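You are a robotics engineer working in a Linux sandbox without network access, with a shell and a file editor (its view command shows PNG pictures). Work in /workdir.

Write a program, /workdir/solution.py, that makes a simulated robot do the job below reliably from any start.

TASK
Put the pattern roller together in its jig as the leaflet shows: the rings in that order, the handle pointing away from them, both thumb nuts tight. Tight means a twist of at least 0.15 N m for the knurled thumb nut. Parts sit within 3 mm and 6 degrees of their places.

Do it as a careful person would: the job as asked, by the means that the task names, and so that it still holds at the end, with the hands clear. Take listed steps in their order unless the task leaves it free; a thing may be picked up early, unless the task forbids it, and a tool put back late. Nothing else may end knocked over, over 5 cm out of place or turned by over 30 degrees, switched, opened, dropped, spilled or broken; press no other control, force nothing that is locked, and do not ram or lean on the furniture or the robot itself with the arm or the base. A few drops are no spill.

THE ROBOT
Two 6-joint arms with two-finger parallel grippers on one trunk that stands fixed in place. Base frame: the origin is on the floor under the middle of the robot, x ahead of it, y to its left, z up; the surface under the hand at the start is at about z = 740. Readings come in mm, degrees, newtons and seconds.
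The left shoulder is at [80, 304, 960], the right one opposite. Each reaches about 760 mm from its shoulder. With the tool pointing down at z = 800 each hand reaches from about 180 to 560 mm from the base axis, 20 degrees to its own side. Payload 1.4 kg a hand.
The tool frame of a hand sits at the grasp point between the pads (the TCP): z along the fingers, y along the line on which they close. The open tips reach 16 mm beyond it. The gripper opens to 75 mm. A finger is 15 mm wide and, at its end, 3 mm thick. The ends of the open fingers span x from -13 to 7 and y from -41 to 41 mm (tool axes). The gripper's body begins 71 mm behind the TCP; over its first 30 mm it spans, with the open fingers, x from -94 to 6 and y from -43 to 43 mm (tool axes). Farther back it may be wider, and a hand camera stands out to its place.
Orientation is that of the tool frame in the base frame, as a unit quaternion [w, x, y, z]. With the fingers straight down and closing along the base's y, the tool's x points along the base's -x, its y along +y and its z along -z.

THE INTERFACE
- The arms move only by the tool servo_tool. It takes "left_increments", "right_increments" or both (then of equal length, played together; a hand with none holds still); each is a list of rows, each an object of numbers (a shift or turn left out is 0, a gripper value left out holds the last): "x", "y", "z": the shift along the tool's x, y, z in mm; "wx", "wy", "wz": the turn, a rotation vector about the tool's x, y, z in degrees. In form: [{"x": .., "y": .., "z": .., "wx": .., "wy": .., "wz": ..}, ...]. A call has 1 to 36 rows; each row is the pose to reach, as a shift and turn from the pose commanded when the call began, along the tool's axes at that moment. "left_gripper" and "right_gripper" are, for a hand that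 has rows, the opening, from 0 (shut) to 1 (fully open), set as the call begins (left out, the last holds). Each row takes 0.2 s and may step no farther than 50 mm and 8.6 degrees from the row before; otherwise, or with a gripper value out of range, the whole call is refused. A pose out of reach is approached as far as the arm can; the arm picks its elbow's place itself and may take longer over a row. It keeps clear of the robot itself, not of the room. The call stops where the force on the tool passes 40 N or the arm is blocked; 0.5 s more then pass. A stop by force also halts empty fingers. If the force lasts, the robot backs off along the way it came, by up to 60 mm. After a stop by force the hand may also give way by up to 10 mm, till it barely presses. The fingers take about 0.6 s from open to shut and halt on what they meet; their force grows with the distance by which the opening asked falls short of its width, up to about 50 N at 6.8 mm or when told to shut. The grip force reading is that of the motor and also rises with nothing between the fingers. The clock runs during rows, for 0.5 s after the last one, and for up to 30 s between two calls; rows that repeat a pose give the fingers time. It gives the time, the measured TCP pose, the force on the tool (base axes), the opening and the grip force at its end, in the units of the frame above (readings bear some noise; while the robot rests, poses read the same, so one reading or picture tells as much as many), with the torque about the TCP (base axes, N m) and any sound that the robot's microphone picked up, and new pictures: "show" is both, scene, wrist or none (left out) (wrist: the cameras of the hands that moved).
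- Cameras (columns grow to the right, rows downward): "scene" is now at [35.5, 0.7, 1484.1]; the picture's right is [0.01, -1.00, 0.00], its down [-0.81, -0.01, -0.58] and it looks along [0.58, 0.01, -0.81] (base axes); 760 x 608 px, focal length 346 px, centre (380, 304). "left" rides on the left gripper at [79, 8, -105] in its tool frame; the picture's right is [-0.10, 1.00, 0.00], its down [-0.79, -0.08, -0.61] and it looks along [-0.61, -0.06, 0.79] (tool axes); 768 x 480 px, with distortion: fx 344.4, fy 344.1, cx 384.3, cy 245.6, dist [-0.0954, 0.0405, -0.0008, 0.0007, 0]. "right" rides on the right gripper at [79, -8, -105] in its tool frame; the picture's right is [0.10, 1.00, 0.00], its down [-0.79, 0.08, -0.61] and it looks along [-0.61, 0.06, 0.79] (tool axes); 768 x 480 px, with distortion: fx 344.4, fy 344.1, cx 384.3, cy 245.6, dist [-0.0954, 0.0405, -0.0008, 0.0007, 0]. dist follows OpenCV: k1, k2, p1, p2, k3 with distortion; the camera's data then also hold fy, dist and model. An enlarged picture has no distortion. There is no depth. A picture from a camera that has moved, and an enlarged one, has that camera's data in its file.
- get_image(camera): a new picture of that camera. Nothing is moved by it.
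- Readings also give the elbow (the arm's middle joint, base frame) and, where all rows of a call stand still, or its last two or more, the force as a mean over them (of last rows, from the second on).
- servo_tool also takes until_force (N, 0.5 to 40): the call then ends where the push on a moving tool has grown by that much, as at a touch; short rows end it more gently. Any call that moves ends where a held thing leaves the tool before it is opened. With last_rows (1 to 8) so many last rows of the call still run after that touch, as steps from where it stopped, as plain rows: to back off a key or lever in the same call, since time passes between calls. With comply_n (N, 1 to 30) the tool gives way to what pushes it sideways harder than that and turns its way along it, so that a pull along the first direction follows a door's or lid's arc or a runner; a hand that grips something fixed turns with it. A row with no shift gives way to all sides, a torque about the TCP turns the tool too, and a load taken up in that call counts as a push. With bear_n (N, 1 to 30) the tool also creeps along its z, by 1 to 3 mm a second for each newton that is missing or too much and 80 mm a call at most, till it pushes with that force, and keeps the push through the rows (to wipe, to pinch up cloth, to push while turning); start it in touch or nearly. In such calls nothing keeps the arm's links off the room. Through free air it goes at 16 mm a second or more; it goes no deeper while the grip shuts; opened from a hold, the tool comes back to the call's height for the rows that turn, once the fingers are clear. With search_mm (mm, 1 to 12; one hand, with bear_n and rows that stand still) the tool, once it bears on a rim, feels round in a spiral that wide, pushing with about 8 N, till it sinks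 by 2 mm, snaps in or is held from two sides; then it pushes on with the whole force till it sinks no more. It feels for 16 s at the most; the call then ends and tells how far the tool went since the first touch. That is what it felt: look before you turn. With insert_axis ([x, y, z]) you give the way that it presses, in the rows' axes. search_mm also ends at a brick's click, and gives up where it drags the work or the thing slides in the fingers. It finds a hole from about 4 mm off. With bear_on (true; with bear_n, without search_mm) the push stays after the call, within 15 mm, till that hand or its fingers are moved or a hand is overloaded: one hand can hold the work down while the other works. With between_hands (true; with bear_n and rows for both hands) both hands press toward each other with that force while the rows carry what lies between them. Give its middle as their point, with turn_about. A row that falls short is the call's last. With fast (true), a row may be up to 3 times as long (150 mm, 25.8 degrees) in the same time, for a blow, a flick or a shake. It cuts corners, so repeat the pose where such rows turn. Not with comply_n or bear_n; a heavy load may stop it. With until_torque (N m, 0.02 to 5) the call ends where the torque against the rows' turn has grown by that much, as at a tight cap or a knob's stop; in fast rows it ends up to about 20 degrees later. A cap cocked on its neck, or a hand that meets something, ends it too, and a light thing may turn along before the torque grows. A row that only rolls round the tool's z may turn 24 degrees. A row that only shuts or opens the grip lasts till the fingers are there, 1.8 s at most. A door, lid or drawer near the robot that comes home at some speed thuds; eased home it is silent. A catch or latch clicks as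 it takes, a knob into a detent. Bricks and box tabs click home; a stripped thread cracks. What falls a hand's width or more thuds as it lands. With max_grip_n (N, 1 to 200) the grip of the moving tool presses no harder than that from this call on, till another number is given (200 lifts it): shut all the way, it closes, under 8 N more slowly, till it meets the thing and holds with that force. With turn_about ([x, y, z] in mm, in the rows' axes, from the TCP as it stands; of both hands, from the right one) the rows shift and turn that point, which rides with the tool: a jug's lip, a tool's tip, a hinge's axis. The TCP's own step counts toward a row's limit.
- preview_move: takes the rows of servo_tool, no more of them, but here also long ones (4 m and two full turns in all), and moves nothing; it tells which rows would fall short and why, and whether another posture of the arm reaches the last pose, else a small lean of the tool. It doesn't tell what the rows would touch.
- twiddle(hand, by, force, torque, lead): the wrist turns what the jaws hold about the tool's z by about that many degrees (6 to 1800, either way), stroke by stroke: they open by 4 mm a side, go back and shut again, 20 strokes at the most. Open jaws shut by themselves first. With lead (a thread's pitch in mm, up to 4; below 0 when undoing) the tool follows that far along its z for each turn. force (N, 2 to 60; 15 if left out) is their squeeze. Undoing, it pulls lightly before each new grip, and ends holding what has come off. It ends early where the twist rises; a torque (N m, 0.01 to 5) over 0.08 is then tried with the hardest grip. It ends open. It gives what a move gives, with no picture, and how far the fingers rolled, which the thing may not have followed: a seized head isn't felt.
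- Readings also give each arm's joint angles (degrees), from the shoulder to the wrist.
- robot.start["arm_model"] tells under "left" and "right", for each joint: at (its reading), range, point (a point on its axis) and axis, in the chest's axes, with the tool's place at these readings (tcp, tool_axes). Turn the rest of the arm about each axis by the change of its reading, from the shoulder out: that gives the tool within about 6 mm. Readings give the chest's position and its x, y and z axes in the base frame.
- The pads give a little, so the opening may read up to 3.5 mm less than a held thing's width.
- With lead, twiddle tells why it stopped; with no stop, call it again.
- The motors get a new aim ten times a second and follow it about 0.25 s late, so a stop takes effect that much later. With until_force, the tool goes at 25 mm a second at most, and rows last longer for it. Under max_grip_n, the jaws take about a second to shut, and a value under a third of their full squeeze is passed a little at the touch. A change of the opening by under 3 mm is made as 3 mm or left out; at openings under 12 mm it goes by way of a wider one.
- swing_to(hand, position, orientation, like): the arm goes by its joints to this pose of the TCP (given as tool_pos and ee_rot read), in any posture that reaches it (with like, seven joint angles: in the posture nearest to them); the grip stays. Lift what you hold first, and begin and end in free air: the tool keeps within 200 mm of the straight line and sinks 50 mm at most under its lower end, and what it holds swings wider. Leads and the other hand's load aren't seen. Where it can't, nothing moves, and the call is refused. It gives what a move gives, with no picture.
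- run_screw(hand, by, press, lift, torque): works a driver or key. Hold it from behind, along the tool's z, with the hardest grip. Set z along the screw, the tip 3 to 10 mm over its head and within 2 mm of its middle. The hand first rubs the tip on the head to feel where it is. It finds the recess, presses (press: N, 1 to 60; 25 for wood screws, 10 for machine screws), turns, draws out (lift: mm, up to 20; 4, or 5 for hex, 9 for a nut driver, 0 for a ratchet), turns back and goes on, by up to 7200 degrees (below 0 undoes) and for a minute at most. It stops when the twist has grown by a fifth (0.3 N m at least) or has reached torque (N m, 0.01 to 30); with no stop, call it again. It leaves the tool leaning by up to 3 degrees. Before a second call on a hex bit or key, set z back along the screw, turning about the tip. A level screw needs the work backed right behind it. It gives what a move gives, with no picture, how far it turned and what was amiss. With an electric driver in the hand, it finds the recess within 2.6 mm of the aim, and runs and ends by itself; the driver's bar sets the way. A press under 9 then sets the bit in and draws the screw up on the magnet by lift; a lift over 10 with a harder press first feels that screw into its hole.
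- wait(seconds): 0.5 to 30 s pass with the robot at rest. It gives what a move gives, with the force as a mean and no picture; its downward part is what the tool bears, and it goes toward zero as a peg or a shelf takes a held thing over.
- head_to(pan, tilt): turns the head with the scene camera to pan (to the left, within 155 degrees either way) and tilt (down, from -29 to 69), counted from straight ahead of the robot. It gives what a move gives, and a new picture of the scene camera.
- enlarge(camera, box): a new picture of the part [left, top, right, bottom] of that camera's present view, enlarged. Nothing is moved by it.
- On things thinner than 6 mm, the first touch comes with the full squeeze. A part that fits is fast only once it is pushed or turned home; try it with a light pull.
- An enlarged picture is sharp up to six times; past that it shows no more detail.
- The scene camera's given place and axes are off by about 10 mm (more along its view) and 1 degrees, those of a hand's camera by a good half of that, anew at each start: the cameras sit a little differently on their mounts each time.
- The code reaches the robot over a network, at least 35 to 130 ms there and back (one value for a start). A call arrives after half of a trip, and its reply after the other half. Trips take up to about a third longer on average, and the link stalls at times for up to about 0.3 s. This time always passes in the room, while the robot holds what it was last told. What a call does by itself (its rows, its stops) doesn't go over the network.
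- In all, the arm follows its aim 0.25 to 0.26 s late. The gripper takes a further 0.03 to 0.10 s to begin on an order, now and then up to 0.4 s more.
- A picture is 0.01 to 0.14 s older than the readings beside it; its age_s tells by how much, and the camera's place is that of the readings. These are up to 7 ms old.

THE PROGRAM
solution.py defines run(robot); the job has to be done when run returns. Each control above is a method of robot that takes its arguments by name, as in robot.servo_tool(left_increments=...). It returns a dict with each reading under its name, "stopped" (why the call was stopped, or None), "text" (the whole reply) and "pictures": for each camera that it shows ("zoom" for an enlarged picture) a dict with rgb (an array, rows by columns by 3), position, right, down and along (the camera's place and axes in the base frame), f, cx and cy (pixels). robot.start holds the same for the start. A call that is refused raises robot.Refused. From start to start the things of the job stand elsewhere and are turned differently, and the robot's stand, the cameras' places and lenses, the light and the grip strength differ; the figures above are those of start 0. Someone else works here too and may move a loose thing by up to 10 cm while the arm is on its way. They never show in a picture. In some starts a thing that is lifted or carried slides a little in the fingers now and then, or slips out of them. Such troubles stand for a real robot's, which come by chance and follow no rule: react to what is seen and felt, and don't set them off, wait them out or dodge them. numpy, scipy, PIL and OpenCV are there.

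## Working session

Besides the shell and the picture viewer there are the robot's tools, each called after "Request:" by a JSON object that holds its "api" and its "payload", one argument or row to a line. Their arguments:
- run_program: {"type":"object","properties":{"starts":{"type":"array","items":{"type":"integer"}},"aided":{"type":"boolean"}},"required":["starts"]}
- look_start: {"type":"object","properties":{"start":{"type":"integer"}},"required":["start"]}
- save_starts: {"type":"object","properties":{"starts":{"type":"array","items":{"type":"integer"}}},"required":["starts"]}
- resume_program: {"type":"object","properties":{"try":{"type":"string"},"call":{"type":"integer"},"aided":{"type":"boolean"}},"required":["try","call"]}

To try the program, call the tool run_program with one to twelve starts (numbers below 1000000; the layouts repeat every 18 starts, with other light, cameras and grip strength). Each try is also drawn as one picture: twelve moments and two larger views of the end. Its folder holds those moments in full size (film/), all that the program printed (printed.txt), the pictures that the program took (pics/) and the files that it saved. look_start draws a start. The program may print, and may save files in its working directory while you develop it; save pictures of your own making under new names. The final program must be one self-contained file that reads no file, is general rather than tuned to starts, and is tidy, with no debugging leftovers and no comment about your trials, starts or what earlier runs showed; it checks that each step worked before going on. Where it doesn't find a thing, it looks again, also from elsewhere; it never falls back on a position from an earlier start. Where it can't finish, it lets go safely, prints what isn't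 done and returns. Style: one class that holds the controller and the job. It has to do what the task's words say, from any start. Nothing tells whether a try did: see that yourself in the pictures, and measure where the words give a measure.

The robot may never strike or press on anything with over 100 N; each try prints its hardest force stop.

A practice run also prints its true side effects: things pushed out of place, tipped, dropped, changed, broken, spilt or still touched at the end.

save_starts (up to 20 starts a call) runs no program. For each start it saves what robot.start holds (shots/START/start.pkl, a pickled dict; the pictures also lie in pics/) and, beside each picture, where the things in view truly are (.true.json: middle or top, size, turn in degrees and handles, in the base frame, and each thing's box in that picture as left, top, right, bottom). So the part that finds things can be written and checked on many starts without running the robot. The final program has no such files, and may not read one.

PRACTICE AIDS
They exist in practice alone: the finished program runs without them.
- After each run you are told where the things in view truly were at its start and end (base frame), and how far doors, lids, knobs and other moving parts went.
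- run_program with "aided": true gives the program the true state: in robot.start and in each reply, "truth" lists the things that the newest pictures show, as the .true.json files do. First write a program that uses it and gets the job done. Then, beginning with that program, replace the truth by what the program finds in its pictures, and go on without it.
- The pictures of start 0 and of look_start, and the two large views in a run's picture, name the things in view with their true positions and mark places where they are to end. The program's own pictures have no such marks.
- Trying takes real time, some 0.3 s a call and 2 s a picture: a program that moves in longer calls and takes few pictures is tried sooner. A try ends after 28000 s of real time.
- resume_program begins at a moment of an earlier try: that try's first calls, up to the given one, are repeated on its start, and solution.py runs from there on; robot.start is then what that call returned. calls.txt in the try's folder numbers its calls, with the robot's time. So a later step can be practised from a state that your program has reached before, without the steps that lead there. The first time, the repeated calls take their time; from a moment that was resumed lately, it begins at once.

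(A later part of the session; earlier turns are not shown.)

View /workdir/runs/053_start86/film.png

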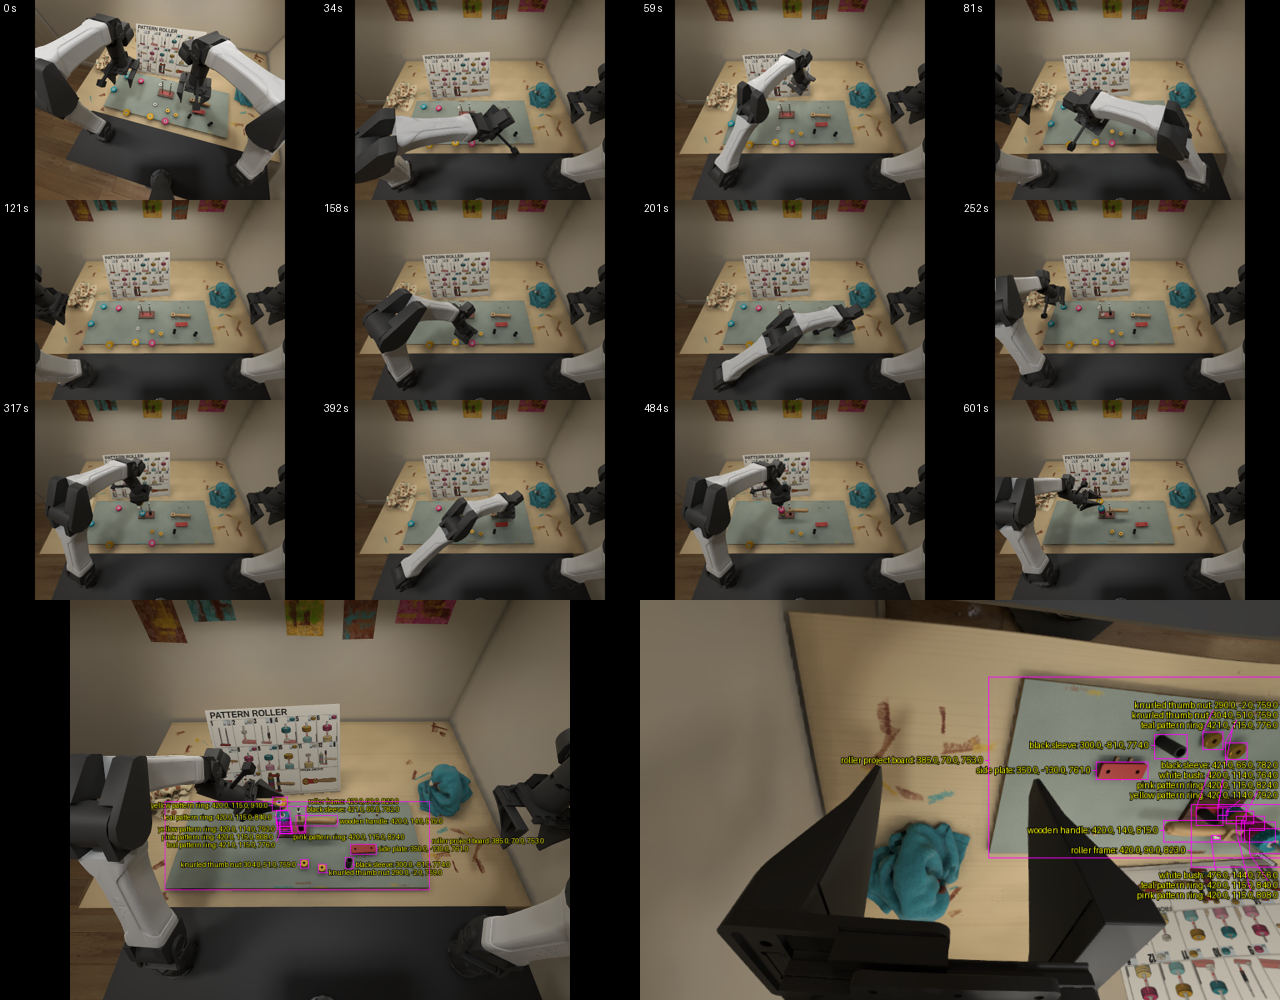

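```bash
cd /workdir && cat src/j_work.py src/y_main.py
```

```text
    # ---------------------------------------------------------------- handling the parts

    def approach(self, plan):
        """Takes the hand to a part as planned. Tells whether it did; if not, the plan no longer fits."""
        arm, part, planned = plan.arm, plan.part, plan.part.pose
        self.grip(arm, plan.opening)
        if not self.go_to(arm, planned @ plan.grasp @ shift(0, 0, -STANDOFF), planned @ plan.grasp):
            return False
        self.take_bearings(arm)
        for back, tolerance, pace in (16, 1.5, 10), (0, .8, 5):
            self.inspect(arm, part)
            if norm(gap(planned, part.pose) * (1, 1, 1, .6, .6, .6)) > 7:
                return False
            self.reach(arm, part.pose @ plan.grasp @ shift(0, 0, -back), tolerance, pace)
        return True

    def pick(self, plan):
        """Takes up a part, unless the plan no longer fits. Tells whether it did."""
        arm, part = plan.arm, plan.part
        if not self.approach(plan):
            return False
        before = inv(self.tool(arm)) @ self.measure(arm, part)[0] if 'ring' in part.name else None
        self.grip(arm, 0, 45 if part.name == 'handle' else GRIP_FORCE)
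        if abs(self.width(arm) - KINDS[part.name].width + 1.5) > 4:
            self.release(arm, plan.opening)
            raise RuntimeError('the fingers missed it')
        arm.held = Record(name=part.name, planned=inv(plan.grasp), pose=inv(plan.grasp), squash=EYE)
        self.forget(part)
        if before is not None:
            self.gauge_squash(arm, before)
        self.lift(arm)
        self.check_hold(arm)
        return True

    @staticmethod
    def on_rod(pose):
        """Whether a part's hole is over one of the rods."""
        return min(norm(pose[:2, 3] - JIG[:2, 3] - (0, y)) for y in (ROUND_ROD, 0, SQUARE_ROD)) < 5

    def lift(self, arm):
        pose = self.tool(arm) @ arm.held.pose
        rise = TIP + 8 + KINDS[arm.held.name].half - pose[2, 3] if self.on_rod(pose) else LIFT
        self.glide(arm, shift(0, 0, rise) @ self.tool(arm), 6.)

    def release(self, arm, opening):
        """Opens the fingers and draws them back. Gives the part that they held."""
        part = arm.held and Record(name=arm.held.name, pose=self.tool(arm) @ arm.held.pose)
        arm.held = None
        self.parts += [part] if part else []
        self.grip(arm, opening)
        self.glide(arm, self.tool(arm) @ shift(0, 0, -STANDOFF))
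        return part

    def lay_down(self, arm, spots):
        """Lays the held part, which may slide in the fingers on the way, on the best of the spots."""
        opening, tools = KINDS[arm.held.name].width + 10, spots @ inv(arm.held.pose)
        cloud = self.cloud(opening)
        spare = (carry(tools, cloud[:, :3])[..., 2] - cloud[:, 3]).min(1)
        tools = shift(np.clip(.8 - spare, .5, 8)[:, None] * UP) @ tools
        for _ in range(min(6, len(spots))):
            quality = self.rate_picks(arm, tools, opening, self.relief())
            tool = tools[quality.argmax()]
            if quality.any() and self.go_to(arm, shift(0, 0, 25) @ tool, tool):
                break
        else:
            raise RuntimeError('there is no place to lay it down')
        self.take_bearings(arm)
        with suppress(RuntimeError):
            self.check_hold(arm)
        sunk = -carry(tool @ arm.held.pose, KINDS[arm.held.name].form.corners)[:, 2].min()
        tool = shift(0, 0, max(0., sunk + .5)) @ tool
        self.glide(arm, tool, 5.)
        if self.miss(arm, tool) > 1.5:
            self.glide(arm, tool, 5.)
        self.inspect(arm, self.release(arm, opening))

    def relay(self, plan):
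        if self.pick(plan):
            self.lay_down(plan.arm, plan.spot[None])

    def drag(self, plan):
        """Presses a corner of the fingertips lightly into a part's hole and drags the part along."""
        arm, part, way = plan.arm, plan.part, plan.spot[:3, 3] - plan.part.pose[:3, 3]
        if self.approach(plan):
            track = shift(np.linspace(0, way + 6 * unit(way), 9) - (HOVER + 5) * UP)
            self.follow(arm, self.joint_path(arm, track @ part.pose @ plan.grasp), 2.5, pushing=True)
            part.pose = shift(way) @ part.pose
            self.glide(arm, self.tool(arm) @ shift(0, 0, -STANDOFF))
            self.inspect(arm, part)

    def fetch(self, step):
        """Takes up a part for the step, first laying it elsewhere if it can't go to its seat from where it is."""
        for _ in range(8):
            if not any(part.name == step.name for part in self.parts):
                self.search(step.name)
            parts = [part for part in self.parts if part.name == step.name]
            parts = [part for part in parts if self.on_rod(part.pose)] or parts
            plan = finest(self.plan_direct(part, step) for part in parts)
            if plan.quality < .2:
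                detour = finest(self.plan_detour(part, step) for part in parts)
                if detour.quality > 1.5 * plan.quality:
                    detour.carry_out(detour)
                    continue
            if not plan.quality:
                for part in parts:
                    self.doubt(part)
                raise RuntimeError('no hand can take it to its seat')
            if self.pick(plan):
                return plan.arm
        raise RuntimeError('it could not be taken up')

    def thread(self, arm, step):
        """Leads the held part over its rod, feeling for the hole at the stud's tip and shoulder, and lets go.

        A ring fits closely. It is canted till its upper rim leans on the stud, which centres the lower one."""
        known = KINDS[step.name]
        lowest = step.pose[2, 3] - known.half + step.drop

        def holding(underside, aside=(0, 0), cant=0.):
            tool = shift(0, 0, underside + known.half - seat[2, 3]) @ seat @ inv(arm.held.pose)
            along, across = np.cross(tool[:3, 1], UP), tool[:3, 1]
            offset = (aside[0] - 1.4 * cant) * along + aside[1] * across
            return nudge(np.r_[offset, -CANT * cant * across], np.r_[seat[:2, 3], underside]) @ tool

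        def height():
            return (self.tool(arm) @ arm.held.pose)[2, 3] - known.half

        def line_up(underside, aside):
            for _ in range(4):
                self.glide(arm, holding(underside, aside), 5.)
                self.check_aim(arm, anchor)
                if norm(gap(self.tool(arm), holding(underside, aside)) * (1, 1, .4, .3, .3, .3)) < .9:
                    break

        def sink(underside, aside, pace):
            levels = np.linspace(height(), max(underside, lowest), 12)
            cants = np.interp(levels - SHOULDER, (-9, -3.5, 2.5, 3.5), (0, 1, 1, 0)) * ('ring' in step.name)
            tools = [holding(level, aside, cant) for level, cant in zip(levels, cants)]
            self.follow(arm, self.joint_path(arm, tools), pace, 1.5, pushing=True)
            self.check_hold(arm)
            return height() < levels[-1] + 2.3

        for _ in range(6):
            quality = self.rate_seats(arm, step, inv(arm.held.pose)[None], self.relief())[0]
            seat = step.pose @ known.twins[quality.argmax()]
            if quality.any() and self.go_to(arm, holding(TIP + 10), holding(lowest)):
                break
        else:
            raise RuntimeError("it can't be seated as it is held")
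        self.take_bearings(arm)
        anchor = arm.bias
        self.check_aim(arm, anchor)
        for rim in step.rims:
            for aside in FEELERS:
                line_up(rim + 3.5, aside)
                if sink(rim - 4.5, aside, 1.5) and (lowest > rim - 7 or sink(rim - 10, aside, 2.5)):
                    break
            else:
                raise RuntimeError("it won't go over the rod")
        for _ in range(10):
            if height() < lowest + 2.3:
                break
            if not sink(height() - (12 if step.name == 'handle' else 25), (0, 0), 4.):
                self.glide(arm, holding(height() + 3), 4.)
                self.take_bearings(arm)
        self.check_seat(arm, self.release(arm, known.width + 8), step)

    def check_seat(self, arm, part, step):
        """Finds how far down its rod the part has gone."""
        corners = carry(part.pose, KINDS[step.name].form.corners)
        view = self.close_view(arm, step.name, step.pose, corners)
        pose = self.find_on_rod(view, step, self.world(part)[1:] + self.fingers(arm))
        if pose is None:
            raise RuntimeError('it is not to be seen on its rod')
        part.pose = pose

    # ---------------------------------------------------------------- the job

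    def __init__(self, robot):
        self.robot, self.state, self.dice = robot, robot.start, np.random.default_rng(0)
        self.base = shift(-480, 0, -BOARD_HEIGHT)
        self.parts, self.seated, self.shunned, self.doubted = [], [], [], []
        self.arms = [self.new_arm('left', -1), self.new_arm('right', 1)]
        self.map_room()

    def prepare(self):
        self.survey()
        for arm in self.arms:
            self.learn_arm(arm)

    def clear_the_way(self):
        """Moves the parts away that the growing roller would shut in. A part may need two moves."""
        for name in 2 * list(KINDS):
            last = [step for step in STEPS if step.name == name][-1]
            near = [part for part in self.parts if part.name == name and norm(part.pose[:2, 3] - JIG[:2, 3]) < 220]
            for part in near:
                now, later = (self.ease_of_picking(name, part.pose, self.relief(part, seated))
                              for seated in ([], STEPS[:last.index]))
                if later <= np.clip(now - .1, 0, .3):
                    plan = self.plan_detour(part, last)
                    if plan.quality > later:
                        plan.carry_out(plan)

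    def arrived(self, step):
        """The loose part that has got to the step's seat, if any."""
        for part in self.parts:
            offset = part.pose[:3, 3] - step.pose[:3, 3]
            if part.name == step.name and norm(offset[:2]) < 3 and offset[2] < step.home:
                return part

    def install(self, step):
        for _ in range(4):
            part = self.arrived(step)
            if part:
                if step.name == 'nut':
                    self.screw(part, step)
                self.forget(part)
                self.seated.append(Record(name=step.name, pose=step.pose))
                return
            self.thread(self.fetch(step), step)
        raise RuntimeError("it won't go home")

    def let_go(self):
        """Frees the hands: a part on its rod is left there, any other is laid on the board."""
        for arm in self.arms:
            if arm.held:
                name, pose = arm.held.name, self.tool(arm) @ arm.held.pose
                if self.on_rod(pose) and pose[2, 3] - KINDS[name].half < STEPS[len(self.seated)].rims[-1] - 5:
                    self.release(arm, KINDS[name].width + 8)
                else:
                    self.lift(arm)
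                    maps = self.relief()
                    self.lay_down(arm, np.vstack([self.free_spots(name, way, 300, maps) for way in KINDS[name].sides]))
            elif self.state[arm.name + '_grip_force'] > 3:
                self.grip(arm, self.width(arm) + 10)

    def persist(self, what, action, step=None):
        """Carries out an action, looking at everything anew after each setback. Tells whether it was done."""
        for attempt in range(10):
            try:
                if attempt:
                    self.let_go()
                    self.survey(step)
                action()
                return True
            except (RuntimeError, ValueError, self.robot.Refused) as setback:
                print(f'{what}: {setback}')
        return False

    def assemble(self):
        """Takes the leaflet's steps, then tries the first nut again, which the second may have eased."""
        for step in STEPS[len(self.seated):]:
            if not self.persist(f'Step {step.index + 1}, {step.name}', lambda: self.install(step), step):
                return False
        return self.persist('Trying the first nut', lambda: self.screw(self.seated[-2], STEPS[-2]))

    def build(self):
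        done = self.persist('Preparing', self.prepare)
        if done:
            self.persist('Making room', self.clear_the_way, STEPS[0])
            done = self.assemble()
        try:
            self.let_go()
            for arm in self.arms:
                self.park(arm)
        except (RuntimeError, ValueError, self.robot.Refused) as setback:
            print(f'Clearing the hands: {setback}')
        left = ', '.join(step.name for step in STEPS[len(self.seated):]) or 'the last check of the first nut'
        print('The roller is put together and both nuts are tight.' if done else f'Not done: {left}.')


def run(robot):
    Roller(robot).build()
```

```bash
cd /workdir && ls runs/053_start86/pics | grep png | tail -75 | tr '\n' ' '; cat dev/pm.py; sed -n 425,462p runs/053_start86/calls.txt | tr '\n' ';'
```

```text
404_zoom.png 406_zoom.png 409_zoom.png 414_zoom.png 415_zoom.png 417_zoom.png 422_zoom.png 424_zoom.png 426_zoom.png 430_zoom.png 431_zoom.png 433_zoom.png 435_zoom.png 437_zoom.png 439_zoom.png 441_zoom.png 443_zoom.png 447_zoom.png 452_zoom.png 453_zoom.png 455_zoom.png 459_zoom.png 461_zoom.png 463_zoom.png 467_zoom.png 468_zoom.png 470_zoom.png 473_zoom.png 475_zoom.png 477_zoom.png 479_zoom.png 481_zoom.png 484_zoom.png 489_zoom.png 490_zoom.png 492_zoom.png 494_zoom.png 496_zoom.png 498_zoom.png 503_zoom.png 504_zoom.png 506_zoom.png 508_zoom.png 510_zoom.png 512_zoom.png 514_zoom.png 516_zoom.png 518_zoom.png 520_zoom.png 522_zoom.png 524_zoom.png 526_zoom.png 528_zoom.png 530_zoom.png 532_zoom.png 534_zoom.png 537_zoom.png 539_zoom.png 541_zoom.png 543_zoom.png 545_zoom.png 547_zoom.png 549_zoom.png 551_zoom.png 553_zoom.png 555_zoom.png 557_zoom.png 559_zoom.png 561_zoom.png 563_zoom.png 565_zoom.png 567_zoom.png 570_zoom.png 572_zoom.png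 574_zoom.png import sys,cv2,glob,numpy as np
run=sys.argv[1]; cols=int(sys.argv[2]); ims=[]
for n in sys.argv[3:]:
    f=sorted(glob.glob(f'/workdir/runs/{run}/pics/{int(n):03d}_*.png'))
    if not f: print('none',n); continue
    im=cv2.imread(f[0]); w=min(768,1800//cols); h=w*480//768
    s=min(w/im.shape[1],h/im.shape[0]); im=cv2.resize(im,None,fx=s,fy=s,interpolation=cv2.INTER_AREA)
    o=np.zeros((h,w,3),np.uint8); o[:im.shape[0],:im.shape[1]]=im[:h,:w]; cv2.putText(o,n,(5,22),0,.7,(0,255,255),2); ims.append(o)
while len(ims)%cols: ims.append(ims[0]*0)
cv2.imwrite('/workdir/pics/m.png',np.vstack([np.hstack(ims[k:k+cols]) for k in range(0,len(ims),cols)]))
425 474.8 s servo_tool;426 474.9 s enlarge;427 475.4 s preview_move;428 480.4 s servo_tool;429 480.5 s preview_move;430 480.6 s enlarge;431 480.9 s enlarge;432 482.2 s servo_tool;433 482.3 s enlarge;434 484.4 s servo_tool;435 484.5 s enlarge;436 486.0 s servo_tool;437 486.1 s enlarge;438 487.4 s servo_tool;439 487.4 s enlarge;440 490.1 s servo_tool;441 490.2 s enlarge;442 491.9 s servo_tool;443 492.0 s enlarge;444 493.1 s servo_tool;445 495.1 s servo_tool;446 495.2 s enlarge;447 496.7 s servo_tool;448 497.0 s preview_move;449 501.1 s servo_tool;450 501.2 s preview_move;451 501.3 s enlarge;452 501.5 s enlarge;453 503.2 s servo_tool;454 503.3 s enlarge;455 505.0 s servo_tool;456 505.1 s enlarge;457 506.6 s servo_tool;458 506.7 s enlarge;459 508.0 s servo_tool;460 508.1 s enlarge;461 508.6 s preview_move;462 514.4 s servo_tool;
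```

```bash
cd /workdir && cat src/g_plan.py src/h_move.py
```

```text
    # ---------------------------------------------------------------- keeping clear

    @staticmethod
    def stamp(maps, things, rises):
        """Height maps, one for each margin, with the things added: grown sideways by it and upward by the rise."""
        maps = maps.copy()
        for form, pose in things:
            for planes, points in zip(form.planes, form.solids):
                normal = planes[:, :3] @ pose[:3, :3].T
                corners = (carry(pose, points)[:, :2] - FLOOR_PLAN[:, 0, 0]) / CELL
                window = tuple(slice(max(0, int(low) - 22), max(0, int(high) + 22))
                               for low, high in zip(corners.min(0), corners.max(0)))
                spare = normal @ pose[:3, 3] - planes[:, 3] - np.moveaxis(FLOOR_PLAN, 0, -1)[window] @ normal[:, :2].T
                steep = np.where(abs(normal[:, 2]) < 1e-6, 1e-6, normal[:, 2])
                for plan, margin, rise in zip(maps, MARGINS, rises):
                    bound = (spare + margin * norm(normal[:, :2], axis=1) + rise * abs(steep)) / steep
                    top, bottom = bound[..., steep > 0].min(-1), bound[..., steep < 0].max(-1)
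                    plan[window] = np.where(top >= bottom, np.maximum(plan[window], top), plan[window])
        return maps

    def map_room(self, *more):
        rises = np.maximum(MARGINS - 12, 0)
        table = (TABLE + rises[:, None, None] + 0 * FLOOR_PLAN[0]).astype(np.float32)
        things = [(form, EYE) for form in (BOARD, FITTINGS, CLUTTER, *more)]
        self.room = self.stamp(table, things + [(TRUNK, self.base)], rises)

    def relief(self, without=None, seated=None):
        """The height maps of the room as it is, or without a part, or with other parts seated.

        Each has two layers: one for points that would pass beneath the seated handle, one for all higher ones."""
        seated = self.seated if seated is None else seated
        parts = [part for part in seated if part.name != 'handle'] + self.parts
        low = self.stamp(self.room, [(FRAME, JIG), *self.placed(parts, without)], MARGINS / 2)
        high = self.stamp(low, self.placed(part for part in seated if part.name == 'handle'), MARGINS / 2)
        return np.stack([low, high], 1)

    @staticmethod
    def cloud(opening, load=None):
        """Points on the hand and its load, each with how far it has to stay above things."""
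        fingers = [FINGER_CRUST * (1, side, 1) + (0, side * opening / 2, 0) for side in (1, -1)]
        points = np.vstack([PALM_CRUST, *fingers])
        points = np.c_[points, np.interp(points[:, 2], (-90, 0), (6, .4))]
        if load:
            skin = carry(load.pose, KINDS[load.name].form.skin)
            points = np.vstack([points, np.c_[skin, np.full(len(skin), -1)]])
        return points.astype(np.float32)

    @staticmethod
    def margin(points, maps):
        """For each set of points, the widest of the margins that it keeps; 0 if none."""
        cells = (points[..., 2] > HEADROOM).astype(np.int32)
        for k, size in enumerate(maps.shape[2:]):
            index = ((points[..., k] - FLOOR_PLAN[k, 0, 0]) / CELL + .5).astype(np.int32)
            cells = cells * size + index.clip(0, size - 1)
        kept, (owner, point) = np.full(len(points), MARGINS[-1]), np.nonzero(points[..., 2] < maps[-1].take(cells))
        cells, height = cells[owner, point], points[owner, point, 2]
        for plan, less in zip(maps[::-1], [*MARGINS[-2::-1], 0]):
            kept[owner[height < plan.take(cells)]] = less
        return kept

    def leeway(self, arm, angles, cloud, maps):
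        """The margins that hand, wrist and forearm keep at these joint readings."""
        tools, kept = (arm.bias @ self.forward(arm, angles)).astype(np.float32), np.zeros(len(angles))
        for k in range(0, len(tools), 100):
            points = carry(tools[k:k + 100], cloud[:, :3])
            points[..., 2] -= cloud[:, 3]
            kept[k:k + 100] = self.margin(points, maps)
        elbow, wrist, hand = ((self.base @ frame)[:, None, :3, 3] for frame in self.links(arm.side, angles)[2:5])
        spine = np.stack([wrist, (wrist + hand) / 2, .8 * wrist + .2 * elbow, .6 * wrist + .4 * elbow], 1)
        belly = (spine + loop(-36, 26, sides=6)).reshape(len(angles), 24, 3)
        return kept * (self.margin(belly, maps) >= 12)

    def rate(self, arm, stages, cloud, maps):
        """From 0 to 1: how much play joints and hand have at the worst of the stages, for each choice of poses."""
        shape_of, stages = stages[0].shape[:-2], [tools.reshape(-1, 4, 4) for tools in stages]
        key = (stages[0][:, :3] * (100, 100, 100, 2) + .137).round().reshape(-1, 12) @ np.cos(np.arange(12.) ** 2)
        _, first, copies = np.unique(key.round(6), return_index=True, return_inverse=True)
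        quality, postures = 1. * (stages[0][first, 2, 2] < .1), np.zeros((len(stages), len(first), 6))
        for angles, tools in zip(postures, stages):
            live = quality > 0
            angles[live] = self.backward(arm, tools[first[live]])
            spare = np.minimum(angles - LOWEST, HIGHEST - angles).min(1)
            quality = np.minimum(quality, np.sqrt(np.clip((spare - 2) / 22, 0, 1)))
        ease = np.ones(len(first))
        for angles in postures:
            live = quality * ease > 0
            kept = self.leeway(arm, angles[live], cloud, maps)
            ease[live] = np.minimum(ease[live], np.interp(kept, (0, 2, 4, 7, 12), (0, .25, .6, .9, 1)))
        for name, tool in self.shunned:
            if name == arm.name:
                for tools in stages:
                    ease[norm((tools[first] - tool)[:, :3] / (.4, .4, .4, 25), axis=(1, 2)) < 1] *= .3
        return (quality * ease)[copies].reshape(shape_of)

    # ---------------------------------------------------------------- choosing grasps

    @staticmethod
    def grasps(name, pose):
        """Poses of the tool in the frame of a part that lies so, with the fingertips just clear of its support.

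        A part that leans on an edge also gets shallower ones."""
        known = KINDS[name]
        up = pose[2, :3]
        upright = known.round and abs(up[2]) > .7
        up = UP * np.sign(up[2]) if upright else up
        grasps = (known.holds[:, None] @ turn(1, np.arange(0, 360, 5)) @ shift(-PAD)).reshape(-1, 4, 4)
        grasps = grasps[(grasps[:, :3, 2] @ up < -.55) & (abs(grasps[:, :3, 1] @ up) < .3)]
        heights = known.form.corners @ up
        tips = np.array([(x, side * (known.width / 2 + 8), 16) for x in (-7, 6.5) for side in (1, -1)])
        clear = np.array([[2.4 if name == 'plate' else 1.4], [.45 * np.ptp(heights)]])
        clear = clear[:1] if abs(pose[2, :3]).max() > .99 else clear
        lift = np.maximum(heights.min() + clear, heights.max() - 26) - (carry(grasps, tips) @ up).min(1)
        lift = np.maximum(lift, 0)
        return (shift(lift[..., None] * up) @ grasps)[upright | (lift < 7) | (name == 'plate')]

    def rate_picks(self, arm, tools, opening, maps):
        """The quality of coming up to each of the tool's poses, with the fingertips in the camera's sight."""
        stages = [tools @ shift(0, 0, -back) for back in (0, 14, 30, STANDOFF)]
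        stages += [shift(0, 0, LIFT) @ tools] if opening else []
        quality = self.rate(arm, stages, self.cloud(opening), maps)
        sight = np.vstack([np.linspace(arm.mount[:3, 3] - back * UP, PAD, 40)[:-4] for back in (16, STANDOFF)])
        quality[quality > 0] *= np.interp(self.margin(carry(tools[quality > 0], sight), maps), (0, 2, 7), (.15, .6, 1))
        return quality

    def rate_seats(self, arm, step, grasps, maps):
        """The quality of seating a part held by each of the grasps, for each of its twin poses."""
        known = KINDS[step.name]
        tools = (step.pose @ known.twins)[None] @ grasps[:, None]
        hover = TIP + 8 + known.half - step.pose[2, 3]
        stages = [shift(0, 0, rise) @ tools for rise in np.linspace(step.drop, hover, 3)]
        stages += [stages[0] @ shift(0, 0, -back) for back in (25, STANDOFF)]
        cants = np.degrees(norm(known.twins[:, :2, 2], axis=1))
        quality = self.rate(arm, stages, self.cloud(known.width + 8), maps) * (1 - (cants / 6) ** 2)
        lean = np.degrees(np.arccos(-tools[..., 2, 2].clip(-1, 1))) * np.sign(tools[..., 2, 0] * -1)
        return quality * (1 - .003 * abs(lean - 22)) * (1 - .002 * norm(carry(grasps, PAD[None])[..., :2], axis=-1))

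    def pick_options(self, name, pose, maps):
        """The grasps for a loose part and, for each arm, their qualities and the openings they need."""
        grasps, options = self.grasps(name, pose), []
        for arm in self.arms:
            openings = KINDS[name].width + np.array([15, 8])
            quality = np.array([share * self.rate_picks(arm, pose @ grasps, opening, maps)
                                for share, opening in zip((1, .7), openings)])
            options.append((arm, quality.max(0), openings[quality.argmax(0)]))
        return grasps, options

    def ease_of_picking(self, name, pose, maps):
        return max(quality.max(initial=0) for _, quality, _ in self.pick_options(name, pose, maps)[1])

    def plan_direct(self, part, step):
        """The best way to take a loose part straight to its seat."""
        maps, plans = self.relief(part), [Record(quality=0.)]
        grasps, options = self.pick_options(part.name, part.pose, maps)
        for arm, quality, openings in options:
            live = np.flatnonzero(quality)
            if len(live):
                both = quality[live] * self.rate_seats(arm, step, grasps[live], maps).max(1)
                k = live[both.argmax()]
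                plans.append(Record(quality=both.max(), arm=arm, part=part, grasp=grasps[k], opening=openings[k]))
        return finest(plans)

    def free_spots(self, name, attitude, count, maps):
        """Poses on the board, in this attitude and turned at random, that have room around them."""
        form = KINDS[name].form
        height = -carry(attitude, form.corners)[:, 2].min()
        places = self.dice.uniform((-130, -360, height), (130, 360, height), (8 * count, 3))
        spots = shift(places) @ turn(2, self.dice.uniform(0, 360, len(places))) @ attitude
        skin = carry(spots, form.skin)
        inside = (abs(skin[..., :2]) < (135, 365)).all((1, 2))
        room = self.margin(np.hstack([skin * (1, 1, 0) + z * UP for z in (3, HEADROOM + 3)]), maps)
        return spots[inside & (room >= 12)][:count]

    def plan_relay(self, part, step):
        """The best way to lay a loose part down elsewhere, so that it can be taken to its seat from there."""
        known = KINDS[part.name]
        now, later = self.relief(part), self.relief(part, STEPS[:step.index])
        grasps, options = self.pick_options(part.name, part.pose, now)
        best = Record(quality=0.)
        for attitude in known.sides:
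            next_grasps = self.grasps(part.name, attitude)
            onward = [self.rate_seats(arm, step, next_grasps, later).max(1) for arm in self.arms]
            downward = (attitude @ grasps)[:, 2, 2] < -.55
            if not np.any(onward) or not any(quality[downward].any() for _, quality, _ in options):
                continue
            for spot in self.free_spots(part.name, attitude, 120, later):
                plan = Record(quality=0.)
                for arm, quality, openings in options:
                    live = self.dice.permutation(np.flatnonzero(quality > best.quality))[:60]
                    both = quality[live] * self.rate_picks(arm, spot @ grasps[live], known.width + 10, later)
                    if both.max(initial=0) > plan.quality:
                        k = live[both.argmax()]
                        plan = Record(quality=both.max(), arm=arm, part=part, grasp=grasps[k], opening=openings[k],
                                      spot=spot, carry_out=self.relay)
                second = 0.
                for arm, quality in zip(self.arms, onward) if plan.quality > best.quality else ():
                    live = self.dice.permutation(np.flatnonzero(quality > best.quality))[:120]
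                    both = quality[live] * self.rate_picks(arm, spot @ next_grasps[live], known.width + 15, later)
                    second = max(second, both.max(initial=0))
                plan.quality = min(plan.quality, second)
                best = finest([best, plan])
                if best.quality > .6:
                    return best
        return best

    def plan_drag(self, part):
        """The best way to drag a loose part, with a corner of the shut fingertips in its hole, to a freer place."""
        form, maps, best = KINDS[part.name].form, self.relief(part), Record(quality=0.)
        plumb = (part.pose @ (25 * (part.name == 'plate'), 0, 0, 1))[:3] + np.arange(30, 0, -.2)[:, None] * UP
        hole = plumb[(depth(form, carry(inv(part.pose), plumb)) < 0).argmax()]
        tilts = (turn(0, [-45, -35, -25, 25, 35, 45])[:, None] @ turn(1, [130, 140, 150, 210, 220])).reshape(-1, 4, 4)
        tools = (turn(2, np.arange(0, 360, 10))[:, None] @ tilts).reshape(-1, 4, 4)
        tips = carry(tools, np.vstack([finger.solids[0] for finger in FINGERS.values()]))
        corner = tips[np.arange(len(tips)), tips[..., 2].argmin(1)]
        tools, edges = shift(hole + HOVER * UP - corner) @ tools, tips - corner[:, None]
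        starts = [self.rate_picks(arm, tools, 0, maps) for arm in self.arms]
        for way in lathe((0, 35), (0, 60), (0, 90), sides=14):
            spot, track = shift(way) @ part.pose, shift(np.linspace(way / 6, way, 6))
            if (abs(spot[:2, 3]) > np.maximum(abs(part.pose[:2, 3]) + 1, (135, 365))).any():
                continue
            if not self.margin(carry(track @ part.pose, form.skin) + 4 * UP, maps).all():
                continue
            flare = (edges @ unit(way) / (edges[..., 2] + .01)).max(1)
            worth = self.ease_of_picking(part.name, spot, maps) * np.interp(flare, (.7, 2.5), (1, .1))
            for arm, start in zip(self.arms, starts):
                live = np.argsort(-worth * start)[:30]
                onward = self.rate_picks(arm, track[1::2, None] @ tools[live], 0, maps).min(0)
                quality = worth[live] * np.minimum(start[live], onward)
                best = finest([best, Record(quality=quality.max(), arm=arm, part=part, opening=0, spot=spot,
                                            grasp=inv(part.pose) @ tools[live[quality.argmax()]], carry_out=self.drag)])
        return best

    def plan_detour(self, part, step):
        """The best way to get a loose part to a better place. A nut would tip over if it were dragged."""
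        plan = self.plan_relay(part, step)
        shut_in = plan.quality <= .1 and self.ease_of_picking(part.name, part.pose, self.relief(part)) < .7
        return finest([plan, self.plan_drag(part)]) if shut_in and part.name != 'nut' else plan

    # ---------------------------------------------------------------- moving

    def rows(self, arm, angles):
        tools = self.links(arm.side, np.vstack([self.motors(arm) - arm.scatter, angles]))[-1] @ shift(TOOL)
        steps = gap(EYE, inv(tools[0]) @ tools[1:])
        return [dict(zip(('x', 'y', 'z', 'wx', 'wy', 'wz'), map(float, step))) for step in steps]

    def servo(self, arm, rows, **options):
        """Plays the rows. Any stop but a wanted one is a setback."""
        self.state = self.robot.servo_tool(**{arm.name + '_increments': rows}, **options)
        if self.state['stopped']:
            arm.scatter = np.zeros(6)
        if arm.held and self.width(arm) < KINDS[arm.held.name].width / 2:
            arm.held = None
            raise RuntimeError('it slipped out of the fingers')
        if self.state['stopped'] and not any(name.startswith('until') for name in options):
            raise RuntimeError(self.state['stopped'])

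    def width(self, arm):
        return self.state[arm.name + '_gripper_width']

    def grip(self, arm, opening, force=GRIP_FORCE):
        self.servo(arm, [{}], max_grip_n=force, **{arm.name + '_gripper': min(1., float(opening) / 75)})

    def strides(self, arm, path):
        """The lengths and turns of the tool's steps along a path of joint readings."""
        tools = self.links(arm.side, path)[-1] @ shift(TOOL)
        return norm(gap(tools[:-1], tools[1:]).reshape(-1, 2, 3), axis=2).T

    def densify(self, arm, corners):
        legs = [corners[0][None]]
        for one, two in zip(corners, corners[1:]):
            length, angle = self.strides(arm, np.linspace(one, two, 6)).sum(1)
            legs.append(np.linspace(one, two, int(max(length / 8, angle / 2.5) + 1.99))[1:])
        return np.vstack([*legs, corners[-1]])

    def follow(self, arm, path, pace, spin=6.5, pushing=False, **options):
        """Leads the arm along a path of joint readings, by at most the pace (mm) and spin in a row.

        The arm lands with some scatter. Only what it misses beyond that is made up for in the next move,
        and nothing of what it misses while pushing."""
        length, angle = self.strides(arm, path)
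        clock = np.r_[0, np.cumsum(np.maximum(length / pace, angle / spin) + 1e-6)]
        ticks = np.linspace(0, clock[-1], int(clock[-1]) + 2)[1:]
        aims = np.array([np.interp(ticks, clock, joint) for joint in path.T]).T
        link, lead = path[0, 0], -arm.play
        for aim in aims:
            if abs(aim[0] - link) > .04:
                link, lead = aim[0], BACKLASH * np.sign(aim[0] - link)
            aim[0] += lead
        for piece in np.array_split(aims, len(aims) // 30 + 1):
            link = self.angles(arm)[0]
            self.servo(arm, self.rows(arm, np.vstack([piece, piece[-1]])), **options)
            motors = self.motors(arm)
            for motor in *piece[:0 if self.state['stopped'] else -2, 0], motors[0]:
                link = np.clip(link, motor - BACKLASH, motor + BACKLASH)
            arm.play = link - motors[0]
            if self.state['stopped']:
                return
            arm.doubt += .15 + (.08 * length.sum() + .2 * angle.sum()) ** 2
            gain = 0 if pushing else arm.doubt / (arm.doubt + 1)
            arm.scatter, arm.doubt = (1 - gain) * (motors - piece[-1]), (1 - gain) * arm.doubt

    def joint_path(self, arm, tools):
        """The joint readings that lead from where the hand is through poses of the tool."""
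        path = self.backward(arm, np.array([self.tool(arm), *tools]))
        return path - path[0] + self.angles(arm)

    def line(self, arm, tool):
        start = self.tool(arm)
        return self.joint_path(arm, [moved(start, gap(start, tool) * share) for share in np.linspace(0, 1, 13)[1:]])

    def glide(self, arm, tool, pace=10., **options):
        self.follow(arm, self.line(arm, tool), pace, **options)

    def miss(self, arm, tool):
        return norm(gap(self.tool(arm), tool) * (1, 1, 1, .4, .4, .4))

    def reach(self, arm, tool, tolerance=1., pace=10.):
        """Glides to a pose and makes up for what the soft joints fall short by."""
        for _ in range(4):
            if self.miss(arm, tool) > tolerance:
                self.glide(arm, tool, pace)
            if self.miss(arm, tool) > 9:
                break
        if self.miss(arm, tool) > tolerance + 2.5:
            self.shunned.append((arm.name, tool))
            raise RuntimeError(f"the {arm.name} hand can't get to its place")

    def allowed(self, arm, path):
        """Whether the robot would follow a path of joint readings, keeping clear of its own body."""
        rows = self.rows(arm, path[np.linspace(0, len(path) - 1, 13)[1:].astype(int)])
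        return 'fall short' not in self.robot.preview_move(**{arm.name + '_increments': rows})['text']

    def travel(self, arm, goal, anyway=False):
        """Takes the arm to joint readings by the route that keeps clearest of everything. Tells whether it could."""
        maps, cloud = self.relief(), self.cloud(self.width(arm), arm.held)
        start, drawn_back = self.joint_path(arm, [self.tool(arm) @ shift(0, 0, -STANDOFF)])
        routes = []
        for trial, level in enumerate([0, 110, 170, 200, 240, 290, *self.dice.uniform(150, 300, 30)]):
            ends = np.array([drawn_back if trial > 5 and trial % 2 else start, goal])
            tools = arm.bias @ self.forward(arm, ends)
            rises = np.maximum(level - tools[:, 2, 3], 0)[:, None]
            vias = ends + self.backward(arm, shift(rises * UP) @ tools) - self.backward(arm, tools)
            vias += self.dice.normal(0, 8, vias.shape) * (trial > 5)
            vias = np.where(rises > 0, vias.clip(LOWEST + 4, HIGHEST - 4), ends)
            path = self.densify(arm, [start, ends[0], *vias, goal])
            kept = self.leeway(arm, path, cloud, maps)
            routes.append((np.interp(kept, (0, *MARGINS), (300, 40, 20, 10, 3, 1)).sum(), path, kept))
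            if trial >= 5 and min(routes, key=lambda route: route[0])[2][3:].all():
                break
        routes.sort(key=lambda route: route[0])
        for k, (cost, path, kept) in enumerate(routes + routes[:anyway]):
            if k == len(routes) or cost < routes[0][0] + 250 and self.allowed(arm, path):
                roomy = np.convolve(np.pad(kept, 3, 'edge'), np.ones(6) / 6, 'valid')[1:-1]
                braking = 4 + 3 * np.arange(len(roomy))[::-1]
                self.follow(arm, path, np.minimum(np.interp(roomy, (4, 22), (8, 36)), braking))
                return True
        return False

    def go_to(self, arm, tool, onward):
        """Parks the other arm and takes this one to a pose from which it can glide on to another.

        Tells whether it could; if not, the pose is shunned from now on."""
        for other in self.arms:
            if other is not arm:
                self.park(other)
        if self.travel(arm, self.backward(arm, tool)) and self.allowed(arm, self.line(arm, onward)):
            self.reach(arm, tool, 3.)
            return True
        self.shunned.append((arm.name, onward))
        return False

    def park(self, arm):
        if abs(self.angles(arm) - PARKED).max() > 6:
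            self.travel(arm, PARKED, anyway=True)
```

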